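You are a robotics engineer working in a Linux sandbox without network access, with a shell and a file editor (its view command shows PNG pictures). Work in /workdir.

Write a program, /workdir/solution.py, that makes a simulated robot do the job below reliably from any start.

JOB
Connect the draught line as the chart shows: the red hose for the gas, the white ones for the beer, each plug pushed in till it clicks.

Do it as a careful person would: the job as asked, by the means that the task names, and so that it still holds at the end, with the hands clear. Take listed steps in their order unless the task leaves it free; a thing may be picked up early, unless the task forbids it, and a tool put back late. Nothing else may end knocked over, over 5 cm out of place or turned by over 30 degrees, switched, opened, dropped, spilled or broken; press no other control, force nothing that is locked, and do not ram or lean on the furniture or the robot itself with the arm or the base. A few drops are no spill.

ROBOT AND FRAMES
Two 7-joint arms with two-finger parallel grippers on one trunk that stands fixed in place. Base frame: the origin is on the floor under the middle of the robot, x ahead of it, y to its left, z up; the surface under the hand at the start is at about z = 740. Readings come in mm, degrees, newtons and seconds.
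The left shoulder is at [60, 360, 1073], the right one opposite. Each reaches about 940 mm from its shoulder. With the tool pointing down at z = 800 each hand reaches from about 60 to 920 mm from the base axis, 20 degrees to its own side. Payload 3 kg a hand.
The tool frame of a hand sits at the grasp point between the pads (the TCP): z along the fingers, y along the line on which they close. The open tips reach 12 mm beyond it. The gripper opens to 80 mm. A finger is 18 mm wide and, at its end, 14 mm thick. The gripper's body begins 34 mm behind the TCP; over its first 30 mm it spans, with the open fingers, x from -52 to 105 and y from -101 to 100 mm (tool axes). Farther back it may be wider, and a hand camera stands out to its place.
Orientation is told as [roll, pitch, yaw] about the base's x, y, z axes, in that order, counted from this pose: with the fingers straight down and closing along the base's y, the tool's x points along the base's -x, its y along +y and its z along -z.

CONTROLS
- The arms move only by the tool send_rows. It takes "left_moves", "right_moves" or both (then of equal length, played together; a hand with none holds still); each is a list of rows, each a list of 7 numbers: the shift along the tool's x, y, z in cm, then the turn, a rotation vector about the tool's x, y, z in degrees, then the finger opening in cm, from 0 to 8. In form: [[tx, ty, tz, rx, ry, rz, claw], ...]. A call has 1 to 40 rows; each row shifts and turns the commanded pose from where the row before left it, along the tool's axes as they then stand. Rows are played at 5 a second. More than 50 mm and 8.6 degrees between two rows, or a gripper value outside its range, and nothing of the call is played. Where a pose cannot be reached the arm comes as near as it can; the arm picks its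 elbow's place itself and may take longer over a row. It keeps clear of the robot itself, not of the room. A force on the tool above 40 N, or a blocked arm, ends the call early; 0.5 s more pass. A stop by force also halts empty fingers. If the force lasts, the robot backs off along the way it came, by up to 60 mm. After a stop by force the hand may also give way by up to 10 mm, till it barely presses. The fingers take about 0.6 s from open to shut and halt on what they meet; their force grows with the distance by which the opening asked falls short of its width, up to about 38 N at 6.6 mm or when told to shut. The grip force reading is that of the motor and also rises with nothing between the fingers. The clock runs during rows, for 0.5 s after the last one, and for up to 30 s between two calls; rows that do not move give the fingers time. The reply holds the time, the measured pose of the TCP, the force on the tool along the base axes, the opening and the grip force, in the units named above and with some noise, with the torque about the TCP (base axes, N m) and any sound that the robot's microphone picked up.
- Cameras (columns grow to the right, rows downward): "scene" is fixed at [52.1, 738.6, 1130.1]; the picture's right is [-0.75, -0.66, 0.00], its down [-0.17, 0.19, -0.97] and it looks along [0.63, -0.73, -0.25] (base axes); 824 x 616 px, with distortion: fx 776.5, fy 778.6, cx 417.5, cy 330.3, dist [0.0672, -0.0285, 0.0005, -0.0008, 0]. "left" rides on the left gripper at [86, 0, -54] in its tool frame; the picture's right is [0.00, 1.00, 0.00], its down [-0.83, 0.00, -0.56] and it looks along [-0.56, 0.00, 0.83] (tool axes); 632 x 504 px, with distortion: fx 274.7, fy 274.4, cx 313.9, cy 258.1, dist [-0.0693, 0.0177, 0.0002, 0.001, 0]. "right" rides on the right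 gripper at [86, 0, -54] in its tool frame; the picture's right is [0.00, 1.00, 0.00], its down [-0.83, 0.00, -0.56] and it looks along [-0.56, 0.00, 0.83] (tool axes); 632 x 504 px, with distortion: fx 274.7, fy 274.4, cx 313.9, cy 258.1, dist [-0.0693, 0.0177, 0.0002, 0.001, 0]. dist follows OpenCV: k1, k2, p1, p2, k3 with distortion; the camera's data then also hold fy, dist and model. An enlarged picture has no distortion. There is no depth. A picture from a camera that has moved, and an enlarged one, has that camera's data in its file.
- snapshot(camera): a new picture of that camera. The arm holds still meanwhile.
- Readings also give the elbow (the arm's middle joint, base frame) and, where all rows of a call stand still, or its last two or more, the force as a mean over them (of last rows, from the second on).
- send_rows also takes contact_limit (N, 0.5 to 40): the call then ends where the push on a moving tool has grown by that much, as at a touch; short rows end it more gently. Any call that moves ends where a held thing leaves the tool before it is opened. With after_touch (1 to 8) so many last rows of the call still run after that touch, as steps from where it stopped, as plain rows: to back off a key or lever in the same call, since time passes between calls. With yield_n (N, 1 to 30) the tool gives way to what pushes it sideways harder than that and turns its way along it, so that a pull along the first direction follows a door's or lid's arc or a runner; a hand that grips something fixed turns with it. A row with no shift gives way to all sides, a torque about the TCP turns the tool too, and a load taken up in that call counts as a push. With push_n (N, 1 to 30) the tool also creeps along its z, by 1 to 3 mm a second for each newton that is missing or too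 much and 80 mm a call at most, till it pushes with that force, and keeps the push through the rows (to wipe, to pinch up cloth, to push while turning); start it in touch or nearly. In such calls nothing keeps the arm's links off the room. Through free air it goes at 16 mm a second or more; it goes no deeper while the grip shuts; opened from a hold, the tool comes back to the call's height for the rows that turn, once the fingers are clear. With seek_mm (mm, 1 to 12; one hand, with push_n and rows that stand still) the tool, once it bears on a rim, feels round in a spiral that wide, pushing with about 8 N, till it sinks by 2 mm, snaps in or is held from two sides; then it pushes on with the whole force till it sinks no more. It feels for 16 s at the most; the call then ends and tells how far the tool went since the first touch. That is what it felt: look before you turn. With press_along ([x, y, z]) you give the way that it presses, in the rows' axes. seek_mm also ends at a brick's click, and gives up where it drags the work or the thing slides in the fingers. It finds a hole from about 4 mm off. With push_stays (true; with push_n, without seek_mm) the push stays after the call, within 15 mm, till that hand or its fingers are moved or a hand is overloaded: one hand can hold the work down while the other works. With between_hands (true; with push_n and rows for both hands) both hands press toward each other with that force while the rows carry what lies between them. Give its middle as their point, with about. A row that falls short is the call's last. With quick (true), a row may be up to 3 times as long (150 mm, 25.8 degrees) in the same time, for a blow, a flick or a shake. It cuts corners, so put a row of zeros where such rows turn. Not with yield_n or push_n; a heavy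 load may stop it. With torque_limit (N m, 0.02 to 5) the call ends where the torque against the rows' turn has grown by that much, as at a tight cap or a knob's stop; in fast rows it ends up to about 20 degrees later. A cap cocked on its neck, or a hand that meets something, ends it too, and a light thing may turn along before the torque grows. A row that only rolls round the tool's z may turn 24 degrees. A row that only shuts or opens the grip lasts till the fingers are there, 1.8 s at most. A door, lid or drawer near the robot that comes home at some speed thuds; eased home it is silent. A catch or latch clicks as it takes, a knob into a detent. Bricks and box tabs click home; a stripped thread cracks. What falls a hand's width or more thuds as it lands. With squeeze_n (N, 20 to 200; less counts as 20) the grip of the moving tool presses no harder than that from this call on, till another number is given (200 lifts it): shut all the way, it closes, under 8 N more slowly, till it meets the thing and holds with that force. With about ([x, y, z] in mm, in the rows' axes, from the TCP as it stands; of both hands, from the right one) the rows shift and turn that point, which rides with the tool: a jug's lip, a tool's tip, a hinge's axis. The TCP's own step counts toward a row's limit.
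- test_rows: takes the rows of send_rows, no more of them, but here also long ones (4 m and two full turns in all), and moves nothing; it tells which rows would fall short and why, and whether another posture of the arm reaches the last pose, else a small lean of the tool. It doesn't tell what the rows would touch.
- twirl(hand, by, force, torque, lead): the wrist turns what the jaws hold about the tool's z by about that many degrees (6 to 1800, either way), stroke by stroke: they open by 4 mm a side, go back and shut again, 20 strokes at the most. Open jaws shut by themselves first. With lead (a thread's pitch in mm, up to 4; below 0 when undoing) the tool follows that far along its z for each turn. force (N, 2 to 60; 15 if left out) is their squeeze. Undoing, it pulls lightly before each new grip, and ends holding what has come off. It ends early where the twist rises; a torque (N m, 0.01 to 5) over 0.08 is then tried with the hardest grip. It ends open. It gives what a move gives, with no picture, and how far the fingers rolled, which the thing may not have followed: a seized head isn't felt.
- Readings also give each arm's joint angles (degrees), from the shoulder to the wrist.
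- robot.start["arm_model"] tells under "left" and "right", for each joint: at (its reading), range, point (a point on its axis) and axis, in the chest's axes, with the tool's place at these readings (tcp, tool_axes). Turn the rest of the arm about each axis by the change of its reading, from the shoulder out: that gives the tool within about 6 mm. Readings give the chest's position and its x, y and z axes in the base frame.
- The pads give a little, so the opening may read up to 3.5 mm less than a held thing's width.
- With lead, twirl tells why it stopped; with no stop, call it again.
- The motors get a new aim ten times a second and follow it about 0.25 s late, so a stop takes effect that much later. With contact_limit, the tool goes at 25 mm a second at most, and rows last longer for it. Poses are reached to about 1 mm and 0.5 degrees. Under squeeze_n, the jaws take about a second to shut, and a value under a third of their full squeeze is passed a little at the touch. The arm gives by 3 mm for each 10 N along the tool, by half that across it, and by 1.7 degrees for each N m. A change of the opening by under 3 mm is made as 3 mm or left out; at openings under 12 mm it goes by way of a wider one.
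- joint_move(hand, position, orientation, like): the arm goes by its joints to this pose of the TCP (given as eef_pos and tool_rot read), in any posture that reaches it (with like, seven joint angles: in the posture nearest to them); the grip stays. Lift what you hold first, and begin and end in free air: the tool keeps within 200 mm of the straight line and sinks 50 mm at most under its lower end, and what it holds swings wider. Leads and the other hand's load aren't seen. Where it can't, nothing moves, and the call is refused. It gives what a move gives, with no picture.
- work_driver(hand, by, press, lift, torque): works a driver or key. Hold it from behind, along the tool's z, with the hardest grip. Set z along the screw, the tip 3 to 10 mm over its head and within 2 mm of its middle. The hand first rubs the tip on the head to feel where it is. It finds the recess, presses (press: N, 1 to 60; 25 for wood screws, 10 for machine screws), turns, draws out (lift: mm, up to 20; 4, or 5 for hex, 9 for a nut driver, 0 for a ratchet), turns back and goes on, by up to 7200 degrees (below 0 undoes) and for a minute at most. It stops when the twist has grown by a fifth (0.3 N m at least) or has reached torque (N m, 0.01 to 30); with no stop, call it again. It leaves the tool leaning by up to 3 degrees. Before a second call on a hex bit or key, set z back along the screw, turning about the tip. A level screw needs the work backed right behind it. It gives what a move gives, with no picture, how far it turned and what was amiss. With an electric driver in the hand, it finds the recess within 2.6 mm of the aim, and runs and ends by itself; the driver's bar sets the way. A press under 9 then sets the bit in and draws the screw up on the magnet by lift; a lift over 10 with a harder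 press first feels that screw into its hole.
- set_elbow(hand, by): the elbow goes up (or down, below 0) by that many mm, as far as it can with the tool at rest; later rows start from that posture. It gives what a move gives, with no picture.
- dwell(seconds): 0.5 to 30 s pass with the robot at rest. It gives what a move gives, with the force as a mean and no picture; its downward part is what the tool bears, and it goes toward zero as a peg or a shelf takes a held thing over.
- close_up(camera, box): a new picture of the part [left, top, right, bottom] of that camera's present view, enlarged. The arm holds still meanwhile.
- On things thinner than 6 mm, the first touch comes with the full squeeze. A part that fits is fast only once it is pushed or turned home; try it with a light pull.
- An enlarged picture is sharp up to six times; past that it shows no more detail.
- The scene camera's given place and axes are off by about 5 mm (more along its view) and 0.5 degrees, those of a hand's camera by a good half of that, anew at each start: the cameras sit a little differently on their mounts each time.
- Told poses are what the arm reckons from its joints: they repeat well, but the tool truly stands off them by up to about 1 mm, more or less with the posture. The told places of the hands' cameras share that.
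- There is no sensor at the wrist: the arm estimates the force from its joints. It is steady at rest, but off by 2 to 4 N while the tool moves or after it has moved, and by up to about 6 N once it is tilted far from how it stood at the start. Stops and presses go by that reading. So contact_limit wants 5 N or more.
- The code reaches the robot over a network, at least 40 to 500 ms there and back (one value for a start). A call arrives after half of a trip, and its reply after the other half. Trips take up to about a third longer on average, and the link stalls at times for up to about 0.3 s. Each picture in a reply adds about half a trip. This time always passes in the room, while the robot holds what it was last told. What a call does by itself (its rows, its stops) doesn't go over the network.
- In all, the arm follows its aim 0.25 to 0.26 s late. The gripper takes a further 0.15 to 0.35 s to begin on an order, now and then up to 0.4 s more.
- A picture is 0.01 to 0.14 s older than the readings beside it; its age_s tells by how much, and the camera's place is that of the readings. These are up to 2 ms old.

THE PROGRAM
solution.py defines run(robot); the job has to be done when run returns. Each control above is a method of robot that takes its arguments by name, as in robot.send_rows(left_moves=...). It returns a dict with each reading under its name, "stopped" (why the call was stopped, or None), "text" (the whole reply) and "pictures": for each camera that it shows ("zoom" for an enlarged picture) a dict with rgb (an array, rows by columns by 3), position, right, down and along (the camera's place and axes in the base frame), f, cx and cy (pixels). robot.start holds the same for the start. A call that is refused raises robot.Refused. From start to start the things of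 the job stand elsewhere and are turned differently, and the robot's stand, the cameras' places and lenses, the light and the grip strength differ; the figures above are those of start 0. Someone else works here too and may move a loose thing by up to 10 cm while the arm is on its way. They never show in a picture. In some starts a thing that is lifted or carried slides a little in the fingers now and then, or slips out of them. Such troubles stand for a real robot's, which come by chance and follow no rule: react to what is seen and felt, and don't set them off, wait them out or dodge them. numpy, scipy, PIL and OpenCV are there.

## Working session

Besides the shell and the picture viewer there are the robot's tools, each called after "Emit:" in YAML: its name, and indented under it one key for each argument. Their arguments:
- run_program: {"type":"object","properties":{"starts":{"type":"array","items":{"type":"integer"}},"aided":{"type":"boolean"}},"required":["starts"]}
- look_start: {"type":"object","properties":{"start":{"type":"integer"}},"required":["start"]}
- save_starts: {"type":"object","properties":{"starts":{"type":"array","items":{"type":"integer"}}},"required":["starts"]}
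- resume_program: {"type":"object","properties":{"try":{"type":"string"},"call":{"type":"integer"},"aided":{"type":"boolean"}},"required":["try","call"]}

Start 0 reads:
t: 0.0
left_eef_pos: [474.0, 237.9, 1057.9]
left_tool_rot: [0.0, 0.0, 0.0]
left_force: [0.0, 0.0, 0.0]
left_ft_torque: [0.0, 0.0, 0.0]
left_grip_width: 80.1
left_finger_force: 0.1
left_joint angles: [7.9, -19.4, 8.2, 141.2, 3.2, 58.0, 13.9]
left_elbow: [31.0, 352.0, 1397.8]
right_eef_pos: [518.3, -143.2, 1076.7]
right_tool_rot: [0.0, -0.1, 0.1]
right_force: [0.0, 0.0, 0.0]
right_ft_torque: [0.0, 0.0, 0.0]
right_grip_width: 80.1
right_finger_force: 0.1
right_joint angles: [19.4, -7.2, 5.7, 126.0, 0.8, 61.1, 24.6]
right_elbow: [97.1, -338.1, 1397.0]
chest position: [-0.0, 0.2, 1073.0]
chest axes: [[1.0, 0.0, 0.0], [0.0, 1.0, 0.0], [0.0, 0.0, 1.0]]
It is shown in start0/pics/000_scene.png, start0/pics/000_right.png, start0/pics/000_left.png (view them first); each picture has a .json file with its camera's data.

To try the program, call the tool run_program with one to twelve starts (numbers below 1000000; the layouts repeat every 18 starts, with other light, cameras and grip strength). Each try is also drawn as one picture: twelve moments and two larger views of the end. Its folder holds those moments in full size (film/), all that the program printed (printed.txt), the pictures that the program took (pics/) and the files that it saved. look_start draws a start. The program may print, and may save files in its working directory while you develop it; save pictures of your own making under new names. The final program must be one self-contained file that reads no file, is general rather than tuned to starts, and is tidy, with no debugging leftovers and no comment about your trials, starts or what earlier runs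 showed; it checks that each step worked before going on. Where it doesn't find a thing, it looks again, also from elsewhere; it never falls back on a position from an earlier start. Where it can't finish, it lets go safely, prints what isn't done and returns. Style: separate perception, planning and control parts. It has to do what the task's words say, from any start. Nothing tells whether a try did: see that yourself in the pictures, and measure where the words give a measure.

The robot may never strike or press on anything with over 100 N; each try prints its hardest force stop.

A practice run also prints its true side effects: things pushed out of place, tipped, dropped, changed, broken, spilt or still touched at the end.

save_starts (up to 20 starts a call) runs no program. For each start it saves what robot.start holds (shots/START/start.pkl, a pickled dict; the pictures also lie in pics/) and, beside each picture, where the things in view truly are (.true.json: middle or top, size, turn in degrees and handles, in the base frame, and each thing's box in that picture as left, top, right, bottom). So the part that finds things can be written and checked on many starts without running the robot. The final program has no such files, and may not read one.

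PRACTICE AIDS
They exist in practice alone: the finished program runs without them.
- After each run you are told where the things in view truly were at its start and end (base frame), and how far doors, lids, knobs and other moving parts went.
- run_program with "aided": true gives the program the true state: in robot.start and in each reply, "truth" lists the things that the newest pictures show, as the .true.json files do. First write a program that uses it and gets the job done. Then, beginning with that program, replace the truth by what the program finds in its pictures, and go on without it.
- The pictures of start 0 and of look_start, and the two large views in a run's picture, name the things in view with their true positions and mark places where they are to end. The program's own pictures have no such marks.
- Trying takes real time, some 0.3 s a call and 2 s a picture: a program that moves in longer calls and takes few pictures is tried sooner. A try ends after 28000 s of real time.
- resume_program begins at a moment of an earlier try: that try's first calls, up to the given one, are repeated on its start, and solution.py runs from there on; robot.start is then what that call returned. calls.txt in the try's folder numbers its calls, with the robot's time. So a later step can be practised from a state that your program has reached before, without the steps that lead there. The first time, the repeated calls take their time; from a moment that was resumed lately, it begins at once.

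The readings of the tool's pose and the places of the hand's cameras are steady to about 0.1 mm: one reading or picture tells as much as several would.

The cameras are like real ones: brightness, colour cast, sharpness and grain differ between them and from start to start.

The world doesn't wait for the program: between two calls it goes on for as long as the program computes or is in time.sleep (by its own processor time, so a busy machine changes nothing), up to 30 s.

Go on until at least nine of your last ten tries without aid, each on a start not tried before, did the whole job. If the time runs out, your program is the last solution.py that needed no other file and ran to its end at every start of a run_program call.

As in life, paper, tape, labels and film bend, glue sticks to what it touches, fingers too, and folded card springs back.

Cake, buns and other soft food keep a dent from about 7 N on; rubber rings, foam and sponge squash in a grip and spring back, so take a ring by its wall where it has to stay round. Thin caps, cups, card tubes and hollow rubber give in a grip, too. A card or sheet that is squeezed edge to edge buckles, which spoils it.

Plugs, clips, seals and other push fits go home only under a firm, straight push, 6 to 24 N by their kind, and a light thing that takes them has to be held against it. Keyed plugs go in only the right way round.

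```bash
cd /workdir; ls -laR . | head -50; cat start0/pics/*.json; nproc; free -g; python3 -c "import cv2, scipy, numpy; print(cv2.__version__, scipy.__version__, numpy.__version__)"
```

```text
.:
total 16
drwxr-xr-x  4 agent agent 4096 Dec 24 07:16 .
drwxr-xr-x 22 root  root  4096 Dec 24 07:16 ..
drwxr-xr-x  2 agent agent 4096 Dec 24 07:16 pics
drwxr-xr-x  3 agent agent 4096 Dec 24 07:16 start0

./pics:
total 8
drwxr-xr-x 2 agent agent 4096 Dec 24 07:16 .
drwxr-xr-x 4 agent agent 4096 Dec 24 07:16 ..

./start0:
total 12
drwxr-xr-x 3 agent agent 4096 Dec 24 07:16 .
drwxr-xr-x 4 agent agent 4096 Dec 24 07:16 ..
drwxr-xr-x 2 agent agent 4096 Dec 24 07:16 pics

./start0/pics:
total 1560
drwxr-xr-x 2 agent agent   4096 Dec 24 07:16 .
drwxr-xr-x 3 agent agent   4096 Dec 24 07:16 ..
-rw-r--r-- 1 agent agent    271 Jan  1  1970 000_left.json
-rw-r--r-- 1 agent agent 379698 Jan  1  1970 000_left.png
-rw-r--r-- 1 agent agent    271 Jan  1  1970 000_right.json
-rw-r--r-- 1 agent agent 489736 Jan  1  1970 000_right.png
-rw-r--r-- 1 agent agent    275 Jan  1  1970 000_scene.json
-rw-r--r-- 1 agent agent 702273 Jan  1  1970 000_scene.png
{"position": [388.6, 236.3, 1112.7], "right": [0.0005, 1.0, 0.0001], "down": [0.8257, -0.0005, 0.5643], "along": [0.5643, -0.0002, -0.8257], "f": 274.7, "cx": 313.9, "cy": 258.1, "fy": 274.4, "dist": [-0.0693, 0.0177, 0.0002, 0.001, 0], "model": "radial", "age_s": 0.034}{"position": [431.9, -144.0, 1131.5], "right": [-0.001, 1.0, -0.0002], "down": [0.8252, 0.0009, 0.5648], "along": [0.5648, 0.0004, -0.8252], "f": 274.7, "cx": 313.9, "cy": 258.1, "fy": 274.4, "dist": [-0.0693, 0.0177, 0.0002, 0.001, 0], "model": "radial", "age_s": 0.021}{"position": [52.1, 738.6, 1130.1], "right": [-0.7546, -0.6562, 0.0], "down": [-0.1658, 0.1906, -0.9676], "along":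 [0.6349, -0.7301, -0.2526], "f": 776.5, "cx": 417.5, "cy": 330.3, "fy": 778.6, "dist": [0.0672, -0.0285, 0.0005, -0.0008, 0], "model": "radial", "age_s": 0.096}2
               total        used        free      shared  buff/cache   available
Mem:               3           0           3           0           0           3
Swap:              0           0           0
4.12.0 1.16.1 2.3.5
```

View /workdir/start0/pics/000_scene.png

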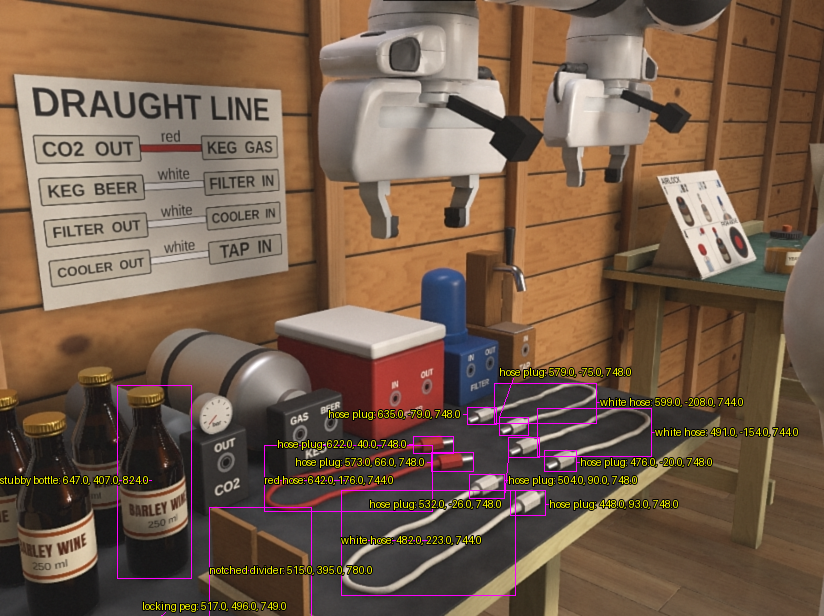

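View /workdir/start0/pics/000_left.png

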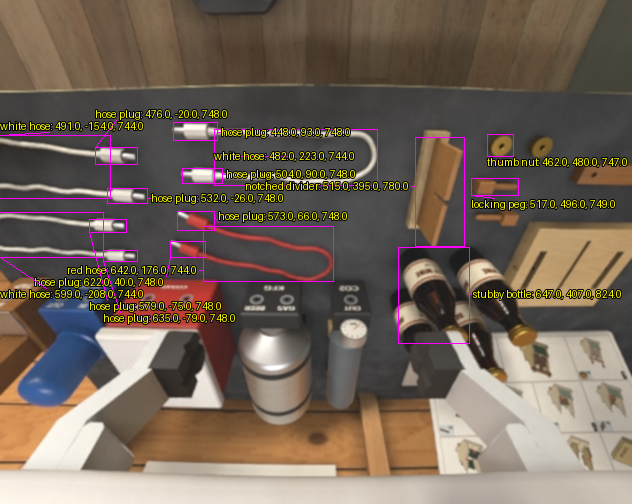

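View /workdir/start0/pics/000_right.png

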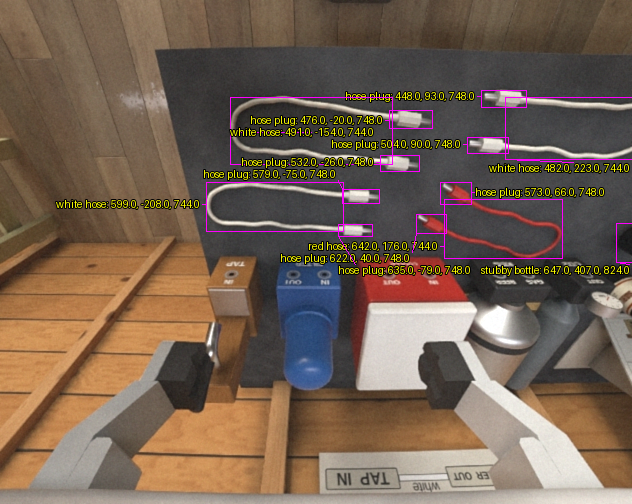

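Emit:
save_starts:
  starts: [0,1,2,3,4,5,6,7,8,9,10,11,12,13,14,15,16,17]

```text
shots/0: start.pkl, pics/000_scene.true.json, pics/000_right.true.json, pics/000_left.true.json
shots/1: start.pkl, pics/000_scene.true.json, pics/000_right.true.json, pics/000_left.true.json
shots/2: start.pkl, pics/000_scene.true.json, pics/000_right.true.json, pics/000_left.true.json
shots/3: start.pkl, pics/000_scene.true.json, pics/000_right.true.json, pics/000_left.true.json
shots/4: start.pkl, pics/000_scene.true.json, pics/000_right.true.json, pics/000_left.true.json
shots/5: start.pkl, pics/000_scene.true.json, pics/000_right.true.json, pics/000_left.true.json
shots/6: start.pkl, pics/000_scene.true.json, pics/000_right.true.json, pics/000_left.true.json
shots/7: start.pkl, pics/000_scene.true.json, pics/000_right.true.json, pics/000_left.true.json
shots/8: start.pkl, pics/000_scene.true.json, pics/000_right.true.json, pics/000_left.true.json
shots/9: start.pkl, pics/000_scene.true.json, pics/000_right.true.json, pics/000_left.true.json
shots/10: start.pkl, pics/000_scene.true.json, pics/000_right.true.json, pics/000_left.true.json
shots/11: start.pkl, pics/000_scene.true.json, pics/000_right.true.json, pics/000_left.true.json
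shots/12: start.pkl, pics/000_scene.true.json, pics/000_right.true.json, pics/000_left.true.json
shots/13: start.pkl, pics/000_scene.true.json, pics/000_right.true.json, pics/000_left.true.json
shots/14: start.pkl, pics/000_scene.true.json, pics/000_right.true.json, pics/000_left.true.json
shots/15: start.pkl, pics/000_scene.true.json, pics/000_right.true.json, pics/000_left.true.json
shots/16: start.pkl, pics/000_scene.true.json, pics/000_right.true.json, pics/000_left.true.json
shots/17: start.pkl, pics/000_scene.true.json, pics/000_right.true.json, pics/000_left.true.json
```

```bash
cd /workdir; ls -R shots/0; cat shots/0/pics/000_right.true.json; python3 -c "
import pickle
d=pickle.load(open('shots/0/start.pkl','rb'))
for k,v in d.items():
    if k=='pictures':
        for c,p in v.items(): print(c,{a:(b if a!='rgb' else b.shape) for a,b in p.items()})
    else: print(k,':',v)
"
```

```text
shots/0:
pics
start.pkl

shots/0/pics:
000_left.json
000_left.png
000_left.true.json
000_right.json
000_right.png
000_right.true.json
000_scene.json
000_scene.png
000_scene.true.json
{"time_s": 0.0, "things": [{"name": "red hose", "centre": [642.0, 176.0, 744.0], "corners": [[639.0, 266.0, 743.0], [584.0, 87.0, 748.0], [634.0, 62.0, 748.0], [683.0, 248.0, 743.0]], "top_z": 749.0, "box": [444, 199, 562, 258]}, {"name": "hose plug", "centre": [573.0, 66.0, 748.0], "size": [17.0, 17.0, 53.0], "yaw": -22.0, "tilt": 90, "foot_top_z": [740.0, 757.0], "box": [440, 182, 471, 204]}, {"name": "hose plug", "centre": [622.0, 40.0, 748.0], "size": [17.0, 17.0, 53.0], "yaw": -19.0, "tilt": 90, "foot_top_z": [740.0, 757.0], "box": [416, 214, 446, 233]}, {"name": "white hose", "centre": [482.0, 223.0, 744.0], "corners": [[461.0, 312.0, 743.0], [450.0, 117.0, 748.0], [506.0, 114.0, 748.0], [498.0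, 315.0, 743.0]], "top_z": 749.0, "box": [505, 97, 641, 159]}, {"name": "hose plug", "centre": [448.0, 93.0, 748.0], "size": [17.0, 17.0, 53.0], "yaw": 1.0, "tilt": 90, "foot_top_z": [740.0, 757.0], "box": [481, 90, 526, 107]}, {"name": "hose plug", "centre": [504.0, 90.0, 748.0], "size": [17.0, 17.0, 53.0], "yaw": 1.0, "tilt": 90, "foot_top_z": [740.0, 757.0], "box": [467, 137, 508, 153]}, {"name": "white hose", "centre": [599.0, -208.0, 744.0], "corners": [[578.0, -99.0, 748.0], [578.0, -294.0, 743.0], [618.0, -298.0, 743.0], [634.0, -103.0, 748.0]], "top_z": 749.0, "box": [206, 182, 343, 231]}, {"name": "hose plug", "centre": [579.0, -75.0, 748.0], "size": [17.0, 17.0, 53.0], "yaw": 0.0, "tilt": 90, "foot_top_z": [740.0, 757.0], "box": [342, 189, 379, 203]}, {"name": "hose plug", "centre": [635.0, -79.0, 748.0], "size": [17.0, 17.0, 53.0], "yaw": 0.0, "tilt": 90, "foot_top_z": [740.0, 757.0], "box": [338, 224, 372, 236]}, {"name": "white hose", "centre": [491.0, -154.0, 744.0], "corners": [[474.0, -45.0, 748.0], [467.0, -239.0, 743.0], [507.0, -245.0, 743.0], [529.0, -50.0, 748.0]], "top_z": 749.0, "box": [230, 97, 392, 164]}, {"name": "hose plug", "centre": [476.0, -20.0, 748.0], "size": [17.0, 17.0, 53.0], "yaw": -2.0, "tilt": 90, "foot_top_z": [740.0, 757.0], "box": [389, 110, 432, 128]}, {"name": "hose plug", "centre": [532.0, -26.0, 748.0], "size": [17.0, 17.0, 53.0], "yaw": -2.0, "tilt": 90, "foot_top_z": [740.0, 757.0], "box": [380, 155, 419, 171]}, {"name": "notched divider", "centre": [515.0, 395.0, 780.0], "size": [119.0, 6.0, 72.0], "yaw": 0.0, "tilt": 0, "foot_top_z": [744.0, 816.0]}, {"name": "stubby bottle", "centre": [647.0, 407.0, 824.0], "size": [54.0, 54.0, 168.0], "yaw": -15.0, "tilt": 0, "foot_top_z": [740.0, 908.0], "box": [616, 223, 642, 262]}, {"name":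 "thumb nut", "centre": [462.0, 480.0, 747.0], "size": [25.0, 25.0, 14.0], "yaw": -90.0, "tilt": 0, "foot_top_z": [740.0, 754.0]}, {"name": "locking peg", "centre": [517.0, 496.0, 749.0], "size": [18.0, 18.0, 60.0], "yaw": -90.0, "tilt": 90, "foot_top_z": [740.0, 758.0]}]}stopped : None
text : t: 0.0
left_eef_pos: [474.0, 237.9, 1057.9]
left_tool_rot: [0.0, 0.0, 0.0]
left_force: [0.0, 0.0, 0.0]
left_ft_torque: [0.0, 0.0, 0.0]
left_grip_width: 80.1
left_finger_force: 0.1
left_joint angles: [7.9, -19.4, 8.2, 141.2, 3.2, 58.0, 13.9]
left_elbow: [31.0, 352.0, 1397.8]
right_eef_pos: [518.3, -143.2, 1076.7]
right_tool_rot: [0.0, -0.1, 0.1]
right_force: [0.0, 0.0, 0.0]
right_ft_torque: [0.0, 0.0, 0.0]
right_grip_width: 80.1
right_finger_force: 0.1
right_joint angles: [19.4, -7.2, 5.7, 126.0, 0.8, 61.1, 24.6]
right_elbow: [97.1, -338.1, 1397.0]
chest position: [-0.0, 0.2, 1073.0]
chest axes: [[1.0, 0.0, 0.0], [0.0, 1.0, 0.0], [0.0, 0.0, 1.0]]
t : 0.0
left_eef_pos : [474.0, 237.9, 1057.9]
left_tool_rot : [0.0, 0.0, 0.0]
left_force : [0.0, 0.0, 0.0]
left_ft_torque : [0.0, 0.0, 0.0]
left_grip_width : 80.1
left_finger_force : 0.1
left_joint angles : [7.9, -19.4, 8.2, 141.2, 3.2, 58.0, 13.9]
left_elbow : [31.0, 352.0, 1397.8]
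right_eef_pos : [518.3, -143.2, 1076.7]
right_tool_rot : [0.0, -0.1, 0.1]
right_force : [0.0, 0.0, 0.0]
right_ft_torque : [0.0, 0.0, 0.0]
right_grip_width : 80.1
right_finger_force : 0.1
right_joint angles : [19.4, -7.2, 5.7, 126.0, 0.8, 61.1, 24.6]
right_elbow : [97.1, -338.1, 1397.0]
chest position : [-0.0, 0.2, 1073.0]
chest axes : [[1.0, 0.0, 0.0], [0.0, 1.0, 0.0], [0.0, 0.0, 1.0]]
scene {'position': array([  52.1,  738.6, 1130.1]), 'right': array([-0.7546, -0.6562,  0.    ]), 'down': array([-0.1658,  0.1906, -0.9676]), 'along': array([ 0.6349, -0.7301, -0.2526]), 'f': 776.5, 'cx': 417.5, 'cy': 330.3, 'fy': 778.6, 'dist': array([ 0.0672, -0.0285,  0.0005, -0.0008,  0.    ]), 'model': 'radial', 'age_s': 0.096, 'rgb': (616, 824, 3)}
right {'position': array([ 431.9, -144. , 1131.5]), 'right': array([-1.e-03,  1.e+00, -2.e-04]), 'down': array([0.8252, 0.0009, 0.5648]), 'along': array([ 5.648e-01,  4.000e-04, -8.252e-01]), 'f': 274.7, 'cx': 313.9, 'cy': 258.1, 'fy': 274.4, 'dist': array([-0.0693,  0.0177,  0.0002,  0.001 ,  0.    ]), 'model': 'radial', 'age_s': 0.021, 'rgb': (504, 632, 3)}
left {'position': array([ 388.6,  236.3, 1112.7]), 'right': array([5.e-04, 1.e+00, 1.e-04]), 'down': array([ 8.257e-01, -5.000e-04,  5.643e-01]), 'along': array([ 5.643e-01, -2.000e-04, -8.257e-01]), 'f': 274.7, 'cx': 313.9, 'cy': 258.1, 'fy': 274.4, 'dist': array([-0.0693,  0.0177,  0.0002,  0.001 ,  0.    ]), 'model': 'radial', 'age_s': 0.034, 'rgb': (504, 632, 3)}
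arm_model : {'left': {'at': [7.86, -19.36, 8.17, 141.17, 3.19, 58.03, 13.89], 'range': [[-164.0, 164.0], [-99.0, 99.0], [-164.0, 164.0], [6.0, 174.0], [-164.0, 164.0], [-33.0, 179.0], [-209.0, 119.0]], 'point': [[60.0, 360.0, 0.0], [60.0, 360.0, 0.0], [-43.8, 374.3, 298.1], [31.0, 352.2, 325.2], [388.5, 259.0, 191.9], [388.5, 259.0, 191.9], [473.9, 237.9, 84.9]], 'axis': [[0.0, 0.0, -1.0], [0.1368, 0.9906, 0.0], [0.3283, -0.0453, -0.9435], [0.2683, 0.9622, 0.0471], [-0.8237, 0.2037, 0.5292], [0.2401, 0.9708, -0.0001], [-0.0003, 0.0001, 1.0]], 'slides': [False, False, False, False, False, False, False], 'tcp': [474.0, 237.9, -15.1], 'tool_axes': [[-1.0, 0.0, -0.0003], [0.0, 1.0, -0.0001], [0.0003, -0.0001, -1.0]]}, 'right': {'at': [19.42, -7.17, 5.7, 126.02, 0.78, 61.05, 24.61], 'range': [[-164.0, 164.0], [-99.0, 99.0], [-164.0, 164.0], [6.0, 174.0], [-164.0, 164.0], [-33.0, 179.0], [-209.0, 119.0]], 'point': [[60.0, -360.0, 0.0], [60.0, -360.0, 0.0], [22.8, -373.1, 313.5], [96.9, -338.3, 323.8], [438.1, -180.1, 210.5], [438.1, -180.1, 210.5], [518.2, -143.3, 103.6]], 'axis': [[0.0, 0.0, 1.0], [-0.3326, 0.9431, 0.0], [-0.1177, -0.0415, 0.9922], [-0.4239, 0.9056, -0.0124], [0.7955, 0.3658, -0.4831], [-0.418, 0.9085, -0.0004], [0.0011, 0.0001, -1.0]], 'slides': [False, False, False, False, False, False, False], 'tcp': [518.3, -143.3, 3.6], 'tool_axes': [[-1.0, -0.0017, -0.0011], [-0.0017, 1.0, 0.0], [0.0011, 0.0001, -1.0]]}}
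```

```bash
cd /workdir; mkdir -p view; python3 -c "
import pickle,numpy as np,cv2
for cam in ['scene','left','right']:
  for g in range(3):
    ims=[]
    for s in range(g*6,g*6+6):
        d=pickle.load(open(f'shots/{s}/start.pkl','rb'))
        im=d['pictures'][cam]['rgb'][:,:,::-1].copy()
        cv2.putText(im,str(s),(10,30),0,1,(0,255,0),2)
        ims.append(im)
    h=max(i.shape[0] for i in ims);w=max(i.shape[1] for i in ims)
    ims=[cv2.copyMakeBorder(i,0,h-i.shape[0],0,w-i.shape[1],0) for i in ims]
    M=np.vstack([np.hstack(ims[:3]),np.hstack(ims[3:])])
    cv2.imwrite(f'view/{cam}_{g}.png',M)
"
```

```text
(no output)
```

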